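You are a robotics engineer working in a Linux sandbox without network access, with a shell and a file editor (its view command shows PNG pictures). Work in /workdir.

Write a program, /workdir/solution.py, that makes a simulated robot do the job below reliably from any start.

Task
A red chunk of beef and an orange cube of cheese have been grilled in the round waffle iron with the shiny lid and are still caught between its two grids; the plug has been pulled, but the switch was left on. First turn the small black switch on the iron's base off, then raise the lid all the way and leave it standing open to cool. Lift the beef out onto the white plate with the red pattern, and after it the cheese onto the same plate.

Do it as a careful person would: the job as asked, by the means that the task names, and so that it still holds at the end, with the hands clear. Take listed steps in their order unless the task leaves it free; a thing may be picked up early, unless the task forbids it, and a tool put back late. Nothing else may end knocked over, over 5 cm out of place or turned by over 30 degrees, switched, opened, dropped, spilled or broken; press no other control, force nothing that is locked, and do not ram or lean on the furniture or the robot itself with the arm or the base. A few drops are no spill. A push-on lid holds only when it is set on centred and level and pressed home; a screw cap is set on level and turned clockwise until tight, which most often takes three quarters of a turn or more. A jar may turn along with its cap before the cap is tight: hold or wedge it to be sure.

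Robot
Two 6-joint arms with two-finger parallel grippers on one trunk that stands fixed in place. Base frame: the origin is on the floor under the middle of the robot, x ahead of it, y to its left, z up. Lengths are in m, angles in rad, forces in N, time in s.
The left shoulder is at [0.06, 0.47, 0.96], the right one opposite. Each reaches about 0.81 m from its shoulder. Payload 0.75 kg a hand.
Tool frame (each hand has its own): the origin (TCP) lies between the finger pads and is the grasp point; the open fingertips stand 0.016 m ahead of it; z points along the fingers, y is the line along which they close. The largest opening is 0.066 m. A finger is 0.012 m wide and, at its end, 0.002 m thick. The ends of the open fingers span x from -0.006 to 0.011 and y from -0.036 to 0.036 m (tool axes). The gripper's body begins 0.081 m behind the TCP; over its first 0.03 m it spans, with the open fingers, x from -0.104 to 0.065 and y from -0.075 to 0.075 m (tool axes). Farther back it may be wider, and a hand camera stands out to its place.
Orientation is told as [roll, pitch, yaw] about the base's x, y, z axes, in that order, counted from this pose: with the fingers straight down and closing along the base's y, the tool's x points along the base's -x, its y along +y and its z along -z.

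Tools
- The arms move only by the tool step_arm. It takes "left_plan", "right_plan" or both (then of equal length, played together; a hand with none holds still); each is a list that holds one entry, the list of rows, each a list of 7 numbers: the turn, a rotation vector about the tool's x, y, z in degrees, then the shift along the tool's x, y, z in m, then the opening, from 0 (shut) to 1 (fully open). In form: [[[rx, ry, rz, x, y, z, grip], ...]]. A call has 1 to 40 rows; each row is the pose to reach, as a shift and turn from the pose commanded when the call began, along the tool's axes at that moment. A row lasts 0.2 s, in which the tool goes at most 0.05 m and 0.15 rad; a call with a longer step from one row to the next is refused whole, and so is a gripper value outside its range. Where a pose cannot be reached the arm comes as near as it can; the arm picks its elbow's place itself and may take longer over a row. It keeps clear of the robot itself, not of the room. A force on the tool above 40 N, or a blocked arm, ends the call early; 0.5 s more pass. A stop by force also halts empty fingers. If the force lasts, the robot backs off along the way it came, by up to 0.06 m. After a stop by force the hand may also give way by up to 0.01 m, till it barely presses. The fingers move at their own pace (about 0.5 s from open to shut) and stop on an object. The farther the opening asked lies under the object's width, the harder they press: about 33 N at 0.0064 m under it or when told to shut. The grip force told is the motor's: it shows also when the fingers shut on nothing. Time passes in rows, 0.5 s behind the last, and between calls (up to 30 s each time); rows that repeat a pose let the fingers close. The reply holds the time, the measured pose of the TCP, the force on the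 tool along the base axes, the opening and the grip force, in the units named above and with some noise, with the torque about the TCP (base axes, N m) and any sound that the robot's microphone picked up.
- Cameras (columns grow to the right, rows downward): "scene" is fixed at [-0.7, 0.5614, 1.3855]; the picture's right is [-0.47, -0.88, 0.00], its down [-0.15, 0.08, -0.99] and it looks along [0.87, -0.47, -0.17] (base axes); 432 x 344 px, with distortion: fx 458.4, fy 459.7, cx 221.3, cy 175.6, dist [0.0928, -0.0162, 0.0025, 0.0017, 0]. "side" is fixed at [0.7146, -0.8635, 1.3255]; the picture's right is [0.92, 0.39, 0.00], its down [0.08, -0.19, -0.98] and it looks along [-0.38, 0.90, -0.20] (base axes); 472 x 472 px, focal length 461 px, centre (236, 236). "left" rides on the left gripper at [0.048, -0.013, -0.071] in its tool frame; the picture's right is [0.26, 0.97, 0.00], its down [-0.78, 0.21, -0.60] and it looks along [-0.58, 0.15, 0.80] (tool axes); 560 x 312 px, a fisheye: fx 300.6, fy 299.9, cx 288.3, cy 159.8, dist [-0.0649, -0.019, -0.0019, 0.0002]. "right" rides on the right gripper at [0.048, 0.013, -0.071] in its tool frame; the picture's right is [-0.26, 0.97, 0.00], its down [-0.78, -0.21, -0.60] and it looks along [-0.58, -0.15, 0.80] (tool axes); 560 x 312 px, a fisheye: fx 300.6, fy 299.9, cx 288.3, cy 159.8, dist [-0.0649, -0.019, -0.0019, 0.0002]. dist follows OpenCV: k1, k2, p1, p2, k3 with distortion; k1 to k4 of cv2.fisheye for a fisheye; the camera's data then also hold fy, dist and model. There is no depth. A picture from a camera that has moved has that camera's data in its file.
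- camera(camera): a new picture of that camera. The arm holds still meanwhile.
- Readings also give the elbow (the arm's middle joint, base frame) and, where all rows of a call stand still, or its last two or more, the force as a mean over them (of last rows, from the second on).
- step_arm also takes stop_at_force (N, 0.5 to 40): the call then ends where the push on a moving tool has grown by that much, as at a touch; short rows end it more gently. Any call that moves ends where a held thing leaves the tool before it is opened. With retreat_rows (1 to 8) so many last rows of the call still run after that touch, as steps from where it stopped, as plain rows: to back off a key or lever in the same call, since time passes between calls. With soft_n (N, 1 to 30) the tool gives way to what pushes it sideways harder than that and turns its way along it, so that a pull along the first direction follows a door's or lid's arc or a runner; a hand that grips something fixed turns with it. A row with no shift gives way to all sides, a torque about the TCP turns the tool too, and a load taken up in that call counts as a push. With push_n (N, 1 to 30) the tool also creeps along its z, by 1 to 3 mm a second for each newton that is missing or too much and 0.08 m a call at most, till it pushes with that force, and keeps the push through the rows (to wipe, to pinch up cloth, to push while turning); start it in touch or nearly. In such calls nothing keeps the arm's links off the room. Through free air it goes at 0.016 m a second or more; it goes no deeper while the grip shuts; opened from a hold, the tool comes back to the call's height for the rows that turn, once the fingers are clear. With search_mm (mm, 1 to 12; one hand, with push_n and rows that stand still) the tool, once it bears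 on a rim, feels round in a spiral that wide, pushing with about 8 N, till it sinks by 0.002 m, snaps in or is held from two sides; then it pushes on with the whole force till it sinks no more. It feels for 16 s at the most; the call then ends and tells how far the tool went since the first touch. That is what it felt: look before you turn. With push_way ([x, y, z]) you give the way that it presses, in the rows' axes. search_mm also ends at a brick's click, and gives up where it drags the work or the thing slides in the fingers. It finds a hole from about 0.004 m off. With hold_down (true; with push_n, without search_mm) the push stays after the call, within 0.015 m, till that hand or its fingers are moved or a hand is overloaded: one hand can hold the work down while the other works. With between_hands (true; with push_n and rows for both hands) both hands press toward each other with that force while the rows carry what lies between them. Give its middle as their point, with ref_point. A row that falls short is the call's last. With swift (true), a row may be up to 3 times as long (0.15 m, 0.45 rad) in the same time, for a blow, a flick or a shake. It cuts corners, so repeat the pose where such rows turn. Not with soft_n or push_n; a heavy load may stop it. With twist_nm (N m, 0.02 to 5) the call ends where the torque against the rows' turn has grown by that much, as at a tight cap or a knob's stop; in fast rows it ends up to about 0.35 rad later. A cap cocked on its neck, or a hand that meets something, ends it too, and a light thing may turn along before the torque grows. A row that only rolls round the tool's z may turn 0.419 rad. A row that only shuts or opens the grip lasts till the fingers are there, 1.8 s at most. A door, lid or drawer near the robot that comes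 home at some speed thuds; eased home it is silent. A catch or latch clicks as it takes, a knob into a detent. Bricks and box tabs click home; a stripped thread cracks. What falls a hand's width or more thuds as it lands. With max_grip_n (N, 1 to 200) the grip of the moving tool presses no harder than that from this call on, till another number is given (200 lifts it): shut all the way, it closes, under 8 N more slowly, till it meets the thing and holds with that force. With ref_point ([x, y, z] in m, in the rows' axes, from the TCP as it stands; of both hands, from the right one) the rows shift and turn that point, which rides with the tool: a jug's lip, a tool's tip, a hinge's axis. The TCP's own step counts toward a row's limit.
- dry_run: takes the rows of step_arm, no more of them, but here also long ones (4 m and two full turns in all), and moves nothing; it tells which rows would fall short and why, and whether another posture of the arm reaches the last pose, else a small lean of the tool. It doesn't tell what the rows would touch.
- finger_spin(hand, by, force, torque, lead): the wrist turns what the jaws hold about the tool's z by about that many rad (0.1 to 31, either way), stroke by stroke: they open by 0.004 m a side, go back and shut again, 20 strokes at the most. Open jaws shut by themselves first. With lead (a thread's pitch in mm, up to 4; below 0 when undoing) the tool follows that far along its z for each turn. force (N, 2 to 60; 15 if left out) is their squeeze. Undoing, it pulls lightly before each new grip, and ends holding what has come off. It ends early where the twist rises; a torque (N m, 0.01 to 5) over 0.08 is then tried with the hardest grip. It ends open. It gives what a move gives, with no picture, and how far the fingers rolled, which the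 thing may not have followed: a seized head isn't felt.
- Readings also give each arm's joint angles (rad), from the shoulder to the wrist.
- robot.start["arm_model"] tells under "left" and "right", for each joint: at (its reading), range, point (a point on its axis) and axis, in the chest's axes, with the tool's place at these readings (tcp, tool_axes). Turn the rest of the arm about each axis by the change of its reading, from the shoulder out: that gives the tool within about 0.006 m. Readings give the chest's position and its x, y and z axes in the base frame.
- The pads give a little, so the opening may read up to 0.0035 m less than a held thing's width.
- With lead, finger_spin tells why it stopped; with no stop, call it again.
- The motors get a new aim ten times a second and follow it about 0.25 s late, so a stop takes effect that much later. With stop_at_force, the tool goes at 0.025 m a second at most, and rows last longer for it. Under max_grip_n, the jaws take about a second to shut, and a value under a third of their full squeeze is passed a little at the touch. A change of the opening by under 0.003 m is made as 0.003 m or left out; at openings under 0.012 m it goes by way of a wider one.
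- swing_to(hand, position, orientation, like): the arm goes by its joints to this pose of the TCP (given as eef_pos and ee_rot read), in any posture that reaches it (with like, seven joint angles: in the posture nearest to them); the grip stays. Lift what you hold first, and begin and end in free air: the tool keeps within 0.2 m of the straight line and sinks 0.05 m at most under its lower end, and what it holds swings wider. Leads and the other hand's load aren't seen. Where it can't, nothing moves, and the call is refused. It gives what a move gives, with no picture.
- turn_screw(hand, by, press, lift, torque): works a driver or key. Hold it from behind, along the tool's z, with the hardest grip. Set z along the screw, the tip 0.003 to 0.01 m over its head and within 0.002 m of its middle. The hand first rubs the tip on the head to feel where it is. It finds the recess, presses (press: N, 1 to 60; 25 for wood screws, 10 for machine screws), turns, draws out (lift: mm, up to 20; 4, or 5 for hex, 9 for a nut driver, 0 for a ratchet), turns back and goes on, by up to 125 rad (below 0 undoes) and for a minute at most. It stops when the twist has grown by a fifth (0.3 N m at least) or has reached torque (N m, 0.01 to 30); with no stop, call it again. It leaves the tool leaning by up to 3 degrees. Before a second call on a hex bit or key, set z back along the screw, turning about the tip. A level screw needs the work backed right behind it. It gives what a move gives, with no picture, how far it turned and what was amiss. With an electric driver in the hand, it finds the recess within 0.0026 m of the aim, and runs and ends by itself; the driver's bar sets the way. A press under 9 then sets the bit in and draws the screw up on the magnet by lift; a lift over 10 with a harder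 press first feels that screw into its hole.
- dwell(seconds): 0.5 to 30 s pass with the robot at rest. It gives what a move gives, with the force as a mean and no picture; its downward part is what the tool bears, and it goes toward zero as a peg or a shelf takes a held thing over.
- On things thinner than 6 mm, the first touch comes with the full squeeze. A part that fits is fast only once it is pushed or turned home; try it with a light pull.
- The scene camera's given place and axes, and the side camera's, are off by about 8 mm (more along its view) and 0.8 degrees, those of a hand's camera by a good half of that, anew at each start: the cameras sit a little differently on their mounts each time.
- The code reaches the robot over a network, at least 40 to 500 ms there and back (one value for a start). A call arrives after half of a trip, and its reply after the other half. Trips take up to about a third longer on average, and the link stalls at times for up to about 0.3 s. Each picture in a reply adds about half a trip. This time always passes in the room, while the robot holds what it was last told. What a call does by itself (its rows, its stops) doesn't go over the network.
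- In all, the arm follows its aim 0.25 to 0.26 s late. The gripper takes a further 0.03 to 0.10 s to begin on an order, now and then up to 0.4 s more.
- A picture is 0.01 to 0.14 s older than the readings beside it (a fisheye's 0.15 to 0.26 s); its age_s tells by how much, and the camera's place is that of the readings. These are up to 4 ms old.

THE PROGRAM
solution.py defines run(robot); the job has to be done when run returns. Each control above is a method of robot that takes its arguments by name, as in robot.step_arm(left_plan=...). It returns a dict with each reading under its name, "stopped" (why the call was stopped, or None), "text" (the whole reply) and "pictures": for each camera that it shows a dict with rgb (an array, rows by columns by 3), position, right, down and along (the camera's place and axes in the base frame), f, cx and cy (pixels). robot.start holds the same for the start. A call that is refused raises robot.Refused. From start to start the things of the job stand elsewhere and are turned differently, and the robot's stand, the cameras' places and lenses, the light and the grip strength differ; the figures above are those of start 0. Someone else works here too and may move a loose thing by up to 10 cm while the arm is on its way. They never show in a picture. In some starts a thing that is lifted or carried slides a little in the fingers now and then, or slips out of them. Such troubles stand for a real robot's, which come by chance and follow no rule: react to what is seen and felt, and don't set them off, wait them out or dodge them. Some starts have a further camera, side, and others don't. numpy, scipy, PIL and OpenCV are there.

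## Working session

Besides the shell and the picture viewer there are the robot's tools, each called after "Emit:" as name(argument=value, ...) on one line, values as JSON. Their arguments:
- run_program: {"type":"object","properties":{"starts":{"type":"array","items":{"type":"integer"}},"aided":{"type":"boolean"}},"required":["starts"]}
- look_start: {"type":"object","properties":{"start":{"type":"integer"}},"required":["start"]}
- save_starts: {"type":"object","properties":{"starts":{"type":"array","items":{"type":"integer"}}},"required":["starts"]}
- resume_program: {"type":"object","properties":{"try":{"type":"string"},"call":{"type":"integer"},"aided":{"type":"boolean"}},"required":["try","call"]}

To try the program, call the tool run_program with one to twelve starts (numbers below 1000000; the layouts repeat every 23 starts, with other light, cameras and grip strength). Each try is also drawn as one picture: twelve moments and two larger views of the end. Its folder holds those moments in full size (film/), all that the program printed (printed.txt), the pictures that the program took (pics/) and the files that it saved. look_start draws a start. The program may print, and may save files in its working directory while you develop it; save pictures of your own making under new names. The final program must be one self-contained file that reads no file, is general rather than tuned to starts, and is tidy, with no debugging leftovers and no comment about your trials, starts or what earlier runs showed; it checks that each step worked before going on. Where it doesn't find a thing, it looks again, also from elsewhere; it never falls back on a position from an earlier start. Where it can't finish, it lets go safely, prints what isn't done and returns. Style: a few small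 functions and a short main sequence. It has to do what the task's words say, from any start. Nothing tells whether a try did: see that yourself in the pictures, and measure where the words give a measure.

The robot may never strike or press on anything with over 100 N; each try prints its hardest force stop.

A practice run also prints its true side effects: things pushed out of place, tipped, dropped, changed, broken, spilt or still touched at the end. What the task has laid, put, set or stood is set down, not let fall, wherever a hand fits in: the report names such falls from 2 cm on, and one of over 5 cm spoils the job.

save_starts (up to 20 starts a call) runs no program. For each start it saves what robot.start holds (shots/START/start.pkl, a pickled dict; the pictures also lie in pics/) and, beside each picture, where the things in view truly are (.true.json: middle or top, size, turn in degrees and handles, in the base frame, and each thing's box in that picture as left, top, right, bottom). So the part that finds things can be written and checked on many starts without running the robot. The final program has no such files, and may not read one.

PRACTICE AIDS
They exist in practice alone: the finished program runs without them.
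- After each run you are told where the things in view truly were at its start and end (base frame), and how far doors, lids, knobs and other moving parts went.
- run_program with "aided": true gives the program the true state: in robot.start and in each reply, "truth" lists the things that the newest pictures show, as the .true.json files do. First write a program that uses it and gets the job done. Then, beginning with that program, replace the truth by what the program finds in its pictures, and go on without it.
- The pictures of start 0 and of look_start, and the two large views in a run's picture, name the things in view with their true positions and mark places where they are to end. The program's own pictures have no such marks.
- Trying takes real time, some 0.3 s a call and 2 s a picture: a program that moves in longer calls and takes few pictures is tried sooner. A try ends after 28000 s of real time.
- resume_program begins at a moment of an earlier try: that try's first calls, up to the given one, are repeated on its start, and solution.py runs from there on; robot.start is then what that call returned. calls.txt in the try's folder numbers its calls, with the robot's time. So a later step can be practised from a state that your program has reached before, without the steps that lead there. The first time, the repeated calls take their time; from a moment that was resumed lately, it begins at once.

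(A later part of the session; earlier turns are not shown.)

```bash
cd /workdir; ls; ls runs dev; wc -l dev/sol.py; cat dev/mk.sh; cat dev/foot.py
```

```text
dev
pics
runs
shots
solution.py
start0
dev:
a.txt
all.sh
b.txt
ba.py
ba1.py
c.txt
common.py
e1.py
e2.py
e3.py
e4.py
e5.py
fing.py
foodfit.py
foot.py
kb.pkl
kb.py
kb.txt
kb_007_start0.png
kb_007_start13.png
kb_007_start2.png
kb_007_start3.png
lagfit.py
last.sh
lib0.py
m1.png
m2.png
m3.png
mk.sh
mock.py
ov1.py
pv.pkl
pv.py
pv_007_start0.png
pv_007_start13.png
pv_007_start2.png
pv_007_start3.png
reach.py
replay.py
rp.py
seg.py
show.py
sol.py
t1.py
t2.py
t3.py
t4.py
t5.py
t6.py
t7.py
t7_0.pkl
t7_1.pkl
t8.py
v1.py
v2.py
v3.py

runs:
003_start1
004_start1
005_start1
006_start1
007_start0
007_start13
007_start2
007_start3
008_start1
009_start0
009_start1
009_start2
010_start2
011_start23
011_start25
011_start27
011_start35
011_start36
011_start37
011_start41
011_start42
1047 dev/sol.py
#!/bin/bash
cd /workdir/dev
if [ "$1" = final ]; then grep -v '^ *#D ' sol.py > ../solution.py; else (sed 's/#D //' sol.py; cat foot.py) > ../solution.py; fi
python -m py_compile ../solution.py && rm -rf ../__pycache__ && wc -l ../solution.py


# ---- debug wrapper
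import builtins, pickle, time, traceback
np.set_printoptions(linewidth=220, suppress=True)
DBG, SHOWN, LOG, TRUTH = open("debug.txt", "w"), [], [], {}
def print(*a):
    builtins.print(*a, file=DBG, flush=True)
    if str(a[0]).startswith(("Trying", "Stopped")): builtins.print(*[str(x)[:70] for x in a])
def show(view, pixels, ok):
    im = view.picture["rgb"].copy()
    for u, o in zip(pixels, ok): cv2.circle(im, tuple(int(x + .5) for x in u), 1, (0, 255, 0) if o else (255, 0, 0), -1)
    im = im[::-1, ::-1].copy(); cv2.putText(im, "%d" % view.number, (4, 16), 0, .6, (255, 0, 255), 2); SHOWN.append(im)
def wrap(name):
    f = globals()[name]
    def g(*a, **k):
        r = f(*a, **k); sc = a[0]
        print(name, [x for x in a if isinstance(x, (str, int))], "->", r if isinstance(r, (bool, np.bool_)) else "", "| iron", sc["iron"].round(4), "lid %.1f lever %.1f" % (sc["lid"][0], sc["lever"][0]), "plate", sc["plate"][:2].round(4) if "plate" in sc.slots else "")
        if TRUTH: print("      truth", *["%s %s" % (n.split()[-1], t.get("now", t["centre"])) for n, t in TRUTH.items() if n.split()[-1] in ("switch", "lid", "iron", "plate", "chunk", "cube")])
        return r
    globals()[name] = g
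for n in "find_iron switch_is_off press_switch lid_is_open raise_lid find_plate pick_up set_down carry_once is_served".split(): wrap(n)
_drive, _look, _open, _run = Arm.drive, Arm.look, Arm.set_opening, run
def drive(self, path, touching=False, *a):
    try: _drive(self, path, touching, *a)
    finally:
        want = self.forward(path[-1]).place; got = self.forward(self.joints).place
        print(" %s%s #%d" % (self.side[0], "T" if touching else " ", len(LOG)), self.pose.place.round(3), "err", ((got - want) * 1000).round(1), "q", self.joints.round().astype(int), "F", np.round(LOG[-1][self.side + "_force"]).astype(int), "w", self.opening)
        LOG[-1].update(q=self.joints, qc=self.commanded, way=self.way, touching=touching, side=self.side)
def look(self):
    View.number = len(LOG) + 1; print(" look #%d" % View.number); v = _look(self); LOG[-1].update(side=self.side, q=self.joints, w=self.opening, grip=self.grip); return v
def set_opening(self, *a, **k):
    _open(self, *a, **k); print(" grip", np.round(a, 4), k, "->", self.opening, LOG[-1][self.side + "_gripper_force"])
Arm.drive, Arm.look, Arm.set_opening = drive, look, set_opening
class Rec:
    def __init__(s, r): s.r = r; s.start = r.start; s.Refused = r.Refused
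    def __getattr__(s, n):
        def f(**k):
            r = getattr(s.r, n)(**k); LOG.append(dict(r, call=n)); TRUTH.update({t["name"]: t for t in r.get("truth") or []})
            heard = [l for l in r["text"].split("\n") if "sound" in l or "hear" in l]
            if r.get("stopped") or heard: print("  !!", r.get("stopped"), heard)
            return r
        return f
def run(robot):
    t0 = time.time()
    try: _run(Rec(robot))
    except Exception: print(traceback.format_exc()); raise
    finally:
        builtins.print("calls", len(LOG), "real", round(time.time() - t0), "clock", [r["clock"] for r in LOG if "clock" in r][-1:])
        pickle.dump((robot.start, LOG), open("log.pkl", "wb"))
        for k in range(0, len(SHOWN), 20):
            ims = SHOWN[k:k + 20]; ims += [0 * ims[0]] * (-len(ims) % 4)
            cv2.imwrite("fits%d.jpg" % (k // 20), np.vstack([np.hstack(ims[i:i + 4]) for i in range(0, len(ims), 4)])[..., ::-1])
```

```bash
cd /workdir; sed -n 1,520p dev/sol.py
```

```text
"""Switch the waffle iron off, open its lid, and lift the beef and then the cheese onto the plate.

The hand cameras find the things by fitting their outlines to the pictures. The same fits
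calibrate the arms, whose readings differ from where the hands truly are. Every step is
checked in a new picture and repeated if it has not worked.
Lengths are in metres, angles in degrees.
"""
from collections import namedtuple
from contextlib import suppress
from itertools import chain, product

import cv2
import numpy as np
from scipy.optimize import least_squares
from scipy.spatial.transform import Rotation

X, Y, Z = np.eye(3)

# The iron, from the counter under its middle; x points from its front to its hinge.
HINGE, LEVER_PIVOT = np.array([.102, 0, .077]), np.array([-.103, 0, .025])
HANDLE = np.array([[-.0921, .0342, .0828], [-.1182, .0295, .0828], [-.1263, .0211, .0828], [-.1358, 0, .0828]])
LID_OPEN, LEVER_OFF = 100, -25
PAN_FLOOR, PLATE_WELL = .05, .005
IRON_PROFILE = [0, .080, .082, .094, .096, .111, .112], [PAN_FLOOR, PAN_FLOOR, .072, .072, .046, .046, 0]
PLATE_PROFILE = [0, .05, .09, .092], [PLATE_WELL, PLATE_WELL, .022, 0]
FOOD_SIZES = {"beef": (.035, .045, .030), "cheese": (.030, .036, .028)}
EDGE_ROUNDING = .004
GOOD_MATCH = {"fingers": .55, "iron": .68, "plate": .75}

# The hand, in tool axes; the y of a finger counts from the middle of its pad.
FULL_OPENING = .066
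FINGERTIP = np.array([[-.0018, -.0003, .017], [.008, -.0003, .017], [-.0018, .0013, .017], [.008, .0013, .017],
                      [-.0116, .0023, -.011], [.016, .0023, -.011], [-.008, .0129, -.011], [.0138, .0129, -.011]])
FINGER_ROOT = np.array([[-.028, .004, -.055], [.029, .004, -.055], [-.028, .03, -.055], [.029, .03, -.055]])
FINGER_EDGES = np.vstack(np.linspace(FINGERTIP, np.r_[FINGERTIP[4:], FINGER_ROOT], 5))
HAND_BODY = np.array(list(product([-.104, 0, .065], np.linspace(-.075, .075, 7), [-.081, -.111]))
                     + list(product([.062], [-.03, 0, .03], [-.064])))
TIP, PINCH = np.array([.003, 0, .017]), np.array([.003, 0, .008])


class Trouble(Exception):
    """A move or a search has not worked."""


class FalseAlarm(Trouble):
    """A stop caused by the joints' friction, which reads as a large force along a stretched arm."""


# ---------------------------------------------------------------- geometry

class Pose(namedtuple("Pose", "place axes")):
    def to_base(self, points):
        return points @ self.axes.T + self.place

    def to_local(self, points):
        return (points - self.place) @ self.axes

    def shifted(self, shift):
        return Pose(self.place + shift, self.axes)

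    def backed(self, length):
        return self.shifted(-length * self.axes[:, 2])


Piece = namedtuple("Piece", "pose size")


def turn(vector):
    return cv2.Rodrigues(np.radians(vector))[0]


def turn_between(first, second):
    return Rotation.from_matrix(first.axes.T @ second.axes).as_rotvec(degrees=True)


def heading_of(vector):
    return np.degrees(np.arctan2(vector[1], vector[0]))


def aim(heading, dip, roll=0):
    """Tool axes that point along heading and dip; at roll 0 the camera is underneath."""
    return turn(Z * heading) @ turn(Y * dip) @ turn(X * roll) @ turn(Y * 90)


def pose_with(point, target, axes):
    """The pose that brings a point of the tool to the target."""
    return Pose(target - axes @ point, axes)


def ring(radius, height, count=36):
    angles = np.linspace(0, 2 * np.pi, count, endpoint=False)
    return np.c_[radius * np.cos(angles), radius * np.sin(angles), np.full(count, height)]


def box(size):
    return np.array(list(product((-.5, .5), repeat=3))) * size


def ball(radius):
    return radius * np.vstack([ring(np.cos(up), np.sin(up), 10) for up in (-1.1, -.55, 0, .55, 1.1)] + [Z, -Z])


def both_fingers(points, opening):
    return [(points + Y * opening / 2) * [1, side, 1] for side in (1, -1)]


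def hinged(points, angle):
    return (points - HINGE) @ turn(Y * angle).T + HINGE


PAN = [ring(.097, .0446), np.r_[ring(.0907, .0446), ring(.0907, .071)]]
LAMPS = [ball(.0055) * [.4, 1, 1] + [-.0956, y, .0254] for y in (.04, -.04)]
LEVER = box([.02, .0076, .0048]) - X * .0128
LID_DOME = np.r_[ring(.0931, .0799), ring(.0745, .0951), ring(.0466, .1024)]
LID_GRID = ring(.0852, .0715)
HANDLE_BARS = [np.r_[ball(.0064) + a, ball(.0064) + b] * [1, side, 1]
               for a, b in zip(HANDLE, HANDLE[1:]) for side in (1, -1)]
PLATE_LINE = ring(.0855, .0176, 72)
COMPASS = ring(1, 0, 24)[:, :2].T


# ---------------------------------------------------------------- what is known about the scene

class Scene:
    """A joint Gaussian estimate of where the things stand and of the arms' errors."""

    def __init__(self, counter):
        self.slots, self.mean, self.cov = {}, np.zeros(0), np.zeros((0, 0))
        self.pieces, self.last_seen = {}, {}
        self.assume("counter", [counter], .004)
        self.assume("iron", [.5, 0, 0], .1)
        self.assume("lid", [5], 2)
        self.assume("lever", [-LEVER_OFF], 5)

    def assume(self, name, values, spread):
        """Start the estimate of one thing afresh."""
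        if name not in self.slots:
            self.slots[name] = len(self.mean) + np.arange(len(values))
            self.mean, self.cov = np.pad(self.mean, (0, len(values))), np.pad(self.cov, (0, len(values)))
        slot = self.slots[name]
        self.mean[slot], self.cov[slot, :], self.cov[:, slot] = values, 0, 0
        self.loosen(name, spread)

    def loosen(self, name, spread):
        self.cov[self.slots[name], self.slots[name]] += np.square(spread)

    def varied(self, mean):
        other = object.__new__(Scene)
        other.__dict__.update(self.__dict__, mean=mean)
        return other

    def __getitem__(self, name):
        return self.mean[self.slots[name]]

    def pose(self, thing):
        x, y, heading = self[thing]
        return Pose(np.array([x, y, self["counter"][0]]), turn(Z * heading))

    def things_at(self, point):
        return [thing for thing in ("iron", "plate") if np.linalg.norm(self[thing][:2] - point[:2]) < .1]

    def height(self, points, but=None):
        """The height of whatever stands under these points, leaving out one food."""
        points = np.atleast_2d(points)
        on_iron, on_plate = (self.pose(thing).to_local(points) for thing in ("iron", "plate"))
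        under_lid = (np.abs(on_iron[:, 0] - .13) < .04) & (np.abs(on_iron[:, 1]) < .1)
        top = self["counter"] + np.max([np.interp(np.hypot(*on_iron.T[:2]), *IRON_PROFILE), .32 * under_lid,
                                        np.interp(np.hypot(*on_plate.T[:2]), *PLATE_PROFILE)], axis=0)
        for food, (pose, size) in self.pieces.items():
            if food != but:
                covered = (np.abs(pose.to_local(points)) < size / 2 + .005)[:, :2].all(1)
                top = np.where(covered, pose.place[2] + size[2] / 2, top)
        return top

    def shape(self, thing, view):
        """A thing as a list of convex parts, each given by its corners."""
        if thing == "fingers":
            return [view.tool(self).to_base(part) for part in both_fingers(FINGERTIP, view.opening)]
        parts = [PLATE_LINE]
        if thing == "iron":
            angle = self["lid"][0]
            lid = hinged(LID_GRID, angle) if angle > 45 else np.r_[hinged(LID_DOME, angle), ring(.089, .07)]
            lever = LEVER @ turn(Y * self["lever"]).T + LEVER_PIVOT
            parts = PAN + LAMPS + [lid, lever] + [hinged(bar, angle) for bar in HANDLE_BARS]
        pose = self.pose(thing)
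        return [pose.to_base(part) for part in parts]


# ---------------------------------------------------------------- the arms

class Arm:
    """One arm, steered by true poses: it makes up for its reading errors and its joints' lag."""

    def __init__(self, robot, side, scene):
        self.robot, self.side, self.scene = robot, side, scene
        self.outward = 1 if side == "left" else -1
        model, picture = robot.start["arm_model"][side], robot.start["pictures"][side]
        pivots = np.vstack([np.array(model["point"])[[1, 3, 5]], model["tcp"]])
        self.shoulder = pivots[0] + robot.start["chest position"]
        self.lengths = np.linalg.norm(np.diff(pivots, axis=0), axis=1)
        self.read(robot.start)
        travel = np.degrees(np.array(model["range"]).T - model["at"])[:, [0, 1, 3, 4, 5, 6]]
        self.low, self.high = self.joints + travel[0] + 3, self.joints + travel[1] - 3
        self.low[[2, 4]] = 13, 10  # short of a straight elbow and a straight wrist
        self.home, self.commanded, self.way = self.joints, self.joints, np.zeros(6)
        self.grip, self.calibrated = 1, False
        self.lag = np.array([[0, -.08, .3, 0, 0, 0], [.2, .6, .5, .2, .25, .2]]).T  # per joint: offset, friction
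        self.lag_cov = np.array([np.diag([.3, .3 * friction]) ** 2 for friction in self.lag[:, 1]])
        tool = self.forward(self.joints)
        camera_axes = np.array([picture["right"], picture["down"], picture["along"]]).T
        self.mount = Pose(tool.to_local(picture["position"]), Rotation.from_matrix(tool.axes.T @ camera_axes).as_matrix())
        scene.assume((side, "zero"), np.zeros(6), [1, 1.2, 1.2, 2, 2, 2])
        scene.assume((side, "sag"), [.12, .12], .15)
        scene.assume((side, "play"), np.zeros(6), 0)
        scene.assume((side, "mount"), np.zeros(6), [.004] * 3 + [.3] * 3)

    def read(self, reply):
        axes = Rotation.from_euler("xyz", reply[self.side + "_ee_rot"]).as_matrix() @ np.diag([-1, 1, -1])
        self.joints = self.inverse(Pose(np.array(reply[self.side + "_eef_pos"]), axes))
        self.opening = float(reply[self.side + "_width"])

    def forward(self, joints):
        upper = turn(Z * joints[0]) @ turn(Y * joints[1])
        fore = upper @ turn(Y * joints[2])
        axes = fore @ turn(X * joints[3]) @ turn(Y * joints[4]) @ turn(X * joints[5]) @ turn(Y * 90)
        return Pose(self.shoulder + self.lengths @ [upper[:, 0], fore[:, 0], axes[:, 2]], axes)

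    def inverse(self, pose):
        upper, fore, hand = self.lengths
        wrist = pose.backed(hand).place - self.shoulder
        bend = np.arccos(np.clip((wrist @ wrist - upper ** 2 - fore ** 2) / (2 * upper * fore), -1, 1))
        rise = np.arctan2(wrist[2], np.hypot(*wrist[:2])) + np.arctan2(fore * np.sin(bend), upper + fore * np.cos(bend))
        arm = [heading_of(wrist), -np.degrees(rise), np.degrees(bend)]
        rest = (turn(Z * arm[0]) @ turn(Y * (arm[1] + arm[2]))).T @ pose.axes @ turn(Y * -90)
        return np.r_[arm, Rotation.from_matrix(rest).as_euler("XYX", degrees=True)]

    @staticmethod
    def load(joints):
        """Roughly the torques of the arm's weight on shoulder and elbow."""
        elbow = 3.7 * np.cos(np.radians(joints[1] + joints[2]))
        return np.array([elbow + 6 * np.cos(np.radians(joints[1])), elbow])

    def error(self, joints, scene):
        """How far the true joint angles are from these readings."""
        sag = scene[self.side, "sag"] * self.load(joints)
        return scene[self.side, "zero"] + scene[self.side, "play"] + np.r_[0, sag, 0, 0, 0]

    @property
    def pose(self):
        return self.forward(self.joints + self.error(self.joints, self.scene))

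    @property
    def holding(self):
        return self.grip == 0 and self.opening > .015

    def heading_to(self, point):
        return heading_of(point - self.shoulder)

    def reaches(self, *poses):
        return all((self.low < joints).all() and (joints < self.high).all() for joints in map(self.inverse, poses))

    def strain(self, pose):
        """A cost for postures with a nearly straight elbow or wrist, or a twisted forearm."""
        _, _, elbow, twist, wrist, _ = self.inverse(pose)
        return (max(0, 35 - elbow) / 12) ** 2 + (max(0, 25 - wrist) / 12) ** 2 + (twist / 70) ** 2

    def readings_for(self, pose):
        joints = self.inverse(pose)
        return joints - self.error(joints, self.scene)

    def trail(self, joints, way):
        """How far the joints rest from their command after moving this way (-1 to 1 each)."""
        weight = np.r_[0, self.load(joints)[0], 0, 0, 0, 0]
        return self.lag[:, 0] + .18 * weight - (self.lag[:, 1] + .08 * weight) * way

    def learn_lag(self, travelled):
        surprise = self.joints - self.commanded - self.trail(self.joints, self.way)
        self.lag_cov += np.diag([.06 + .01 * travelled, .02 + .003 * travelled]) ** 2
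        for k in np.flatnonzero(np.abs(self.way) == 1):
            effect = np.array([1, -self.way[k]])
            gain = self.lag_cov[k] @ effect / (effect @ self.lag_cov[k] @ effect + .15 ** 2)
            self.lag[k] += gain * surprise[k]
            self.lag_cov[k] -= np.outer(gain, effect @ self.lag_cov[k])

    def send(self, commands, **options):
        origin = self.forward(self.commanded)
        rows = [np.r_[turn_between(origin, pose), origin.to_local(pose.place), self.grip].tolist()
                for pose in map(self.forward, commands)]
        reply = self.robot.step_arm(**{self.side + "_plan": [rows]}, **options)
        self.read(reply)
        self.commanded = commands[-1]
        if reply["stopped"]:
            self.commanded, self.way = self.joints, np.zeros(6)
            self.lag_cov += np.diag([.5, 0]) ** 2
            force, arm = np.array(reply[self.side + "_force"]), self.pose.backed(self.lengths[2]).place - self.shoulder
            lengthwise = abs(force @ arm) > .85 * np.linalg.norm(force) * np.linalg.norm(arm)
            harmless = "force on the tool" in reply["stopped"] and lengthwise and self.joints[2] < 45
            raise (FalseAlarm if harmless else Trouble)(reply["stopped"])

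    def drive(self, path, touching=False, false_alarms=4):
        """Go through these joint readings, in rows as long as step_arm allows."""
        start, commands = self.joints, [self.commanded]
        for before, joints in zip([start] + path, path):
            self.way = np.clip(self.way + (joints - before) / .12, -1, 1)
            goal = joints - self.trail(joints, self.way)
            here, there = self.forward(commands[-1]), self.forward(goal)
            rows = max(np.linalg.norm(there.place - here.place) / .04, np.linalg.norm(turn_between(here, there)) / 7,
                       np.abs(goal - commands[-1]).max() / 10)
            commands += list(np.linspace(commands[-1], goal, int(rows) + 2)[1:])
        try:
            for k in range(1, len(commands), 40):
                self.send(commands[k:k + 40])
        except FalseAlarm:
            if not false_alarms:
                raise
            reached = np.linalg.norm(path - self.joints, axis=1).argmin()
            return self.drive(path[min(reached + 1, len(path) - 1):], touching, false_alarms - 1)
        if not touching:
            self.learn_lag(np.abs(self.joints - start).max())

    def swing(self, joints):
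        """Go by the joints through free air, in a low arch."""
        travel = np.abs(joints - self.joints).max()
        parts = np.linspace(0, 1, int(travel / 4) + 2)[1:]
        arch = np.outer(np.sin(np.pi * parts), [0, -7, 6, 0, 0, 0]) * min(1, travel / 40)
        self.drive(list(self.joints + np.outer(parts, joints - self.joints) + arch))

    def move(self, *poses, step=.015, touching=False):
        """Go through these poses along straight lines."""
        path = []
        for here, there in zip((self.pose,) + poses, poses):
            shift, spin = there.place - here.place, turn_between(here, there)
            steps = int(max(np.linalg.norm(shift) / step, np.linalg.norm(spin) / 4)) + 2
            path += [self.readings_for(Pose(here.place + part * shift, here.axes @ turn(part * spin)))
                     for part in np.linspace(0, 1, steps)[1:]]
        self.drive(path, touching)

    def settle(self, pose, **options):
        """Go to a pose in free air and correct what is left over."""
        for _ in range(3):
            self.move(pose, **options)
            if np.linalg.norm(self.pose.place - pose.place) < .002:
                return

    def set_opening(self, opening, force=20):
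        self.grip = min(1, opening / FULL_OPENING)
        with suppress(FalseAlarm):
            self.send([self.commanded], max_grip_n=force)

    def park(self):
        if np.abs(self.joints - self.home).max() > 5:
            self.swing(self.home)

    def look(self):
        self.scene.assume((self.side, "play"), np.zeros(6), [.12, .12, .12, .25, .3, .3])
        view = View(self, self.robot.camera(camera=self.side)["pictures"][self.side])
        if not self.calibrated:
            fit(self.scene, view, "fingers")
        return view

    def look_at(self, target, distance, elevation, heading, roll=0):
        """A view of the target from about that direction, with the target just clear of the fingertips."""
        sight = self.mount.axes @ turn(X * 10) @ Z
        for slope in elevation + np.array([0, -8, 8, -16, 16]):
            along = aim(heading, slope)[:, 2]
            axes = aim(heading, slope + 25 * (roll == 0), roll)
            axes = Rotation.align_vectors([along], [axes @ sight])[0].as_matrix() @ axes
            pose = pose_with(self.mount.place, target - distance * along, axes)
            clear_of_cupboard = pose.backed(self.lengths[2]).place[0] < self.scene["iron"][0] + .1
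            if self.reaches(pose) and clear_of_cupboard:
                self.swing(self.readings_for(pose))
                return self.look()
        return None


# ---------------------------------------------------------------- seeing

class View:
    """A picture of a hand camera, with the arm's readings at that moment."""

    def __init__(self, arm, picture):
        self.arm, self.picture = arm, picture
        self.joints, self.opening, self.holding = arm.joints, arm.opening, arm.holding
        rgb = picture["rgb"].astype(np.float32)
        self.brightness = np.sqrt(rgb.mean(2))
        self.blueness = 50 * (rgb[..., 2] - rgb[..., 0]) / (rgb.mean(2) + 60)
        self.lens = np.array([[picture["f"], 0, picture["cx"]], [0, picture["fy"], picture["cy"]], [0, 0, 1]])

    def tool(self, scene):
        return self.arm.forward(self.joints + self.arm.error(self.joints, scene))

    def camera(self, scene):
        tool, mount, error = self.tool(scene), self.arm.mount, scene[self.arm.side, "mount"]
        return Pose(tool.to_base(mount.place + error[:3]), tool.axes @ turn(error[3:]) @ mount.axes)

    def project(self, points):
        """The pixels of points given in the camera's axes."""
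        off_axis = np.hypot(points[:, 0], points[:, 1]) + 1e-9
        angle = np.arctan2(off_axis, points[:, 2])
        radius = angle * np.polyval(np.r_[self.picture["dist"][::-1], 1], np.minimum(angle, 1.3) ** 2)
        return points[:, :2] * (radius / off_axis)[:, None] @ self.lens[:2, :2] + self.lens[:2, 2]

    def ray(self, pixel):
        """The direction of a pixel in the camera's axes."""
        flat = cv2.fisheye.undistortPoints(np.array([[pixel]], float), self.lens, np.array(self.picture["dist"]))
        return np.r_[flat.ravel(), 1]

    def blinds(self, scene):
        """The convex parts of the hand that hide what is behind them."""
        parts = both_fingers(np.r_[FINGERTIP, FINGER_ROOT], self.opening) + [box([.045] * 3) + PINCH] * self.holding
        return [self.tool(scene).to_base(part) for part in parts]

    def contrast(self, thing, pixels, normals, scale):
        """How clearly the thing's outline shows at these pixels: the plate's blue line, or a dark thing's edge."""
        image = cv2.GaussianBlur(self.blueness if thing == "plate" else self.brightness, (0, 0), .7 * scale)

        def tone(offset):
            where = np.float32(pixels + offset * normals)
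            return cv2.remap(image, where[..., 0], where[..., 1], cv2.INTER_LINEAR, borderMode=cv2.BORDER_REPLICATE)
        if thing == "plate":
            return tone(0) - np.maximum(tone(2 + scale), tone(-2 - scale))
        return tone(scale) - tone(-scale)


def outline(scene, view, thing):
    """Points on the thing's visible outline: as (corner, corner, share between them), pixels and normals."""
    camera, parts = view.camera(scene), scene.shape(thing, view)
    solids = [camera.to_local(part) for part in parts + view.blinds(scene) * (thing != "fingers")]
    corners, starts = np.vstack(solids), np.cumsum([0] + [len(solid) for solid in solids])
    flat, pixels = corners[:, :2] / np.maximum(corners[:, 2:], .004), view.project(corners)
    hulls = [a + cv2.convexHull(np.float32(flat[a:b]), returnPoints=False)[:, 0] for a, b in zip(starts, starts[1:])]
    first, second = np.concatenate(hulls), np.concatenate([np.roll(hull, -1) for hull in hulls])
    lengths = np.minimum(np.linalg.norm(pixels[second] - pixels[first], axis=1), 300) * (first < starts[len(parts)])
    if thing == "fingers":
        lengths *= (first % 8 < 4) | (second % 8 < 4)  # the fingers go on behind their tips
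    ends = np.cumsum(lengths)
    marks = np.arange(2, ends[-1], 4)
    side = np.searchsorted(ends, marks)
    first, second, share = first[side], second[side], 1 - (ends[side] - marks) / lengths[side]
    points = between(corners, first, second, share)
    pixels = view.project(points)
    along = view.project(between(corners, first, second, share + .01)) - pixels
    normals = along[:, ::-1] * [1, -1] / (np.linalg.norm(along, axis=1)[:, None] + 1e-12)
    seen = (pixels > 5).all(1) & (pixels < np.array(view.brightness.shape[::-1]) - 5).all(1)
    seen &= points[:, 2] > .55 * np.linalg.norm(points, axis=1)
    for k, hull in enumerate(hulls):
        outward = (flat[np.roll(hull, -1)] - flat[hull])[:, ::-1] * [1, -1]
        outward /= np.linalg.norm(outward, axis=1)[:, None] + 1e-12
        gap = (points[:, :2] / np.maximum(points[:, 2:], .004) @ outward.T - (flat[hull] * outward).sum(1)).max(1)
        seen &= (starts[k] <= first) & (first < starts[k + 1]) | (gap > (.001 if k < len(parts) else .02))
    return (first[seen], second[seen], share[seen]), pixels[seen], normals[seen]


def between(corners, first, second, share):
    return corners[first] + (corners[second] - corners[first]) * share[:, None]


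def best_shift(scene, view, thing):
    """How well, and with what shift in pixels, the thing's expected outline matches the picture."""
    _, pixels, normals = outline(scene, view, thing)
    if len(pixels) < 25:
        return -np.inf, np.zeros(2)
    shifts = np.array(list(product(range(-30, 31, 2), repeat=2)))
    match = np.clip(view.contrast(thing, pixels + shifts[:, None], normals, 2) / 1.5, 0, 1)
    scores = (match - .5).sum(1)
    return scores.max(), shifts[scores.argmax()]


def nearest_edges(view, thing, pixels, normals, reach):
    """For each outline point, how far along its normal the picture's edge lies, and whether there is one."""
    steps = np.arange(-reach, reach + .1, .5)
    clear = view.contrast(thing, pixels[:, None] + normals[:, None] * steps[:, None], normals[:, None], 1)
    peaks = (clear >= np.roll(clear, 1, 1)) & (clear > np.roll(clear, -1, 1)) & (clear > .8) & (np.abs(steps) < reach)
    merit = peaks * np.sqrt(np.abs(clear)) * np.exp(-(steps / reach) ** 2)
    return steps[merit.argmax(1)], peaks.any(1)


def fitted(scene, view, thing):
    """The share of the thing's outline that can be made to match the picture (an iterated Kalman step), and how."""
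    names = [(view.arm.side, "mount")]
    if thing != "fingers":
        names += [(view.arm.side, name) for name in ("zero", "sag", "play")] + ["counter", thing]
        names += ["lid", "lever"] * (thing == "iron")
    free = np.concatenate([scene.slots[name] for name in names])
    prior, nudges = scene.cov[np.ix_(free, free)], 1e-6 * np.eye(len(scene.mean))[free]
    mean, shift = scene.mean, best_shift(scene, view, thing)[1]
    for reach, tolerance in (12, 100), (13, 8), (12, 5), (8, 3), (5, 2), (4, 1.5), (3, 1):
        marks, pixels, normals = outline(scene.varied(mean), view, thing)
        if len(pixels) < 25:
            return 0, scene.mean, scene.cov
        offsets, found = nearest_edges(view, thing, pixels + shift, normals, reach)
        misses, shift = offsets + normals @ shift, np.zeros(2)

        def across(values):
            other = scene.varied(values)
            points = between(np.vstack(other.shape(thing, view)), *marks)
            return (view.project(view.camera(other).to_local(points)) * normals).sum(1)
        slopes = (np.array([across(mean + nudge) for nudge in nudges]) - across(mean)).T / 1e-6
        weighted = slopes.T * found / (1 + (misses / tolerance) ** 2) / 2 ** 2
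        blend = np.linalg.inv(np.eye(len(free)) + weighted @ slopes @ prior)
        pull = blend @ weighted @ (misses + slopes @ (mean - scene.mean)[free])
        mean = scene.mean + scene.cov[:, free] @ pull
    matched, surprise = np.mean(found & (np.abs(offsets) <= 1.5)), pull @ prior @ pull
    #D print("   fit", thing, len(pixels), "matched %.2f surprise %.1f" % (matched, surprise)); show(view, pixels, found & (np.abs(offsets) <= 1.5))
    cov = scene.cov - scene.cov[:, free] @ blend @ weighted @ slopes @ scene.cov[free]
    return matched * (surprise < 30), mean, cov


def fit(scene, view, thing, result=None):
    """Update the scene from this view if the thing's outline matches well."""
    matched, mean, cov = result or fitted(scene, view, thing)
    if matched >= GOOD_MATCH[thing]:
        scene.mean, scene.cov = mean, cov
    return matched >= GOOD_MATCH[thing]


def scan(scene, view, thing, name, guesses, spread):
    """Restart one estimate from the guess with which the thing's outline matches the picture best."""
    def score(guess):
        scene.assume(name, guess, spread)
```

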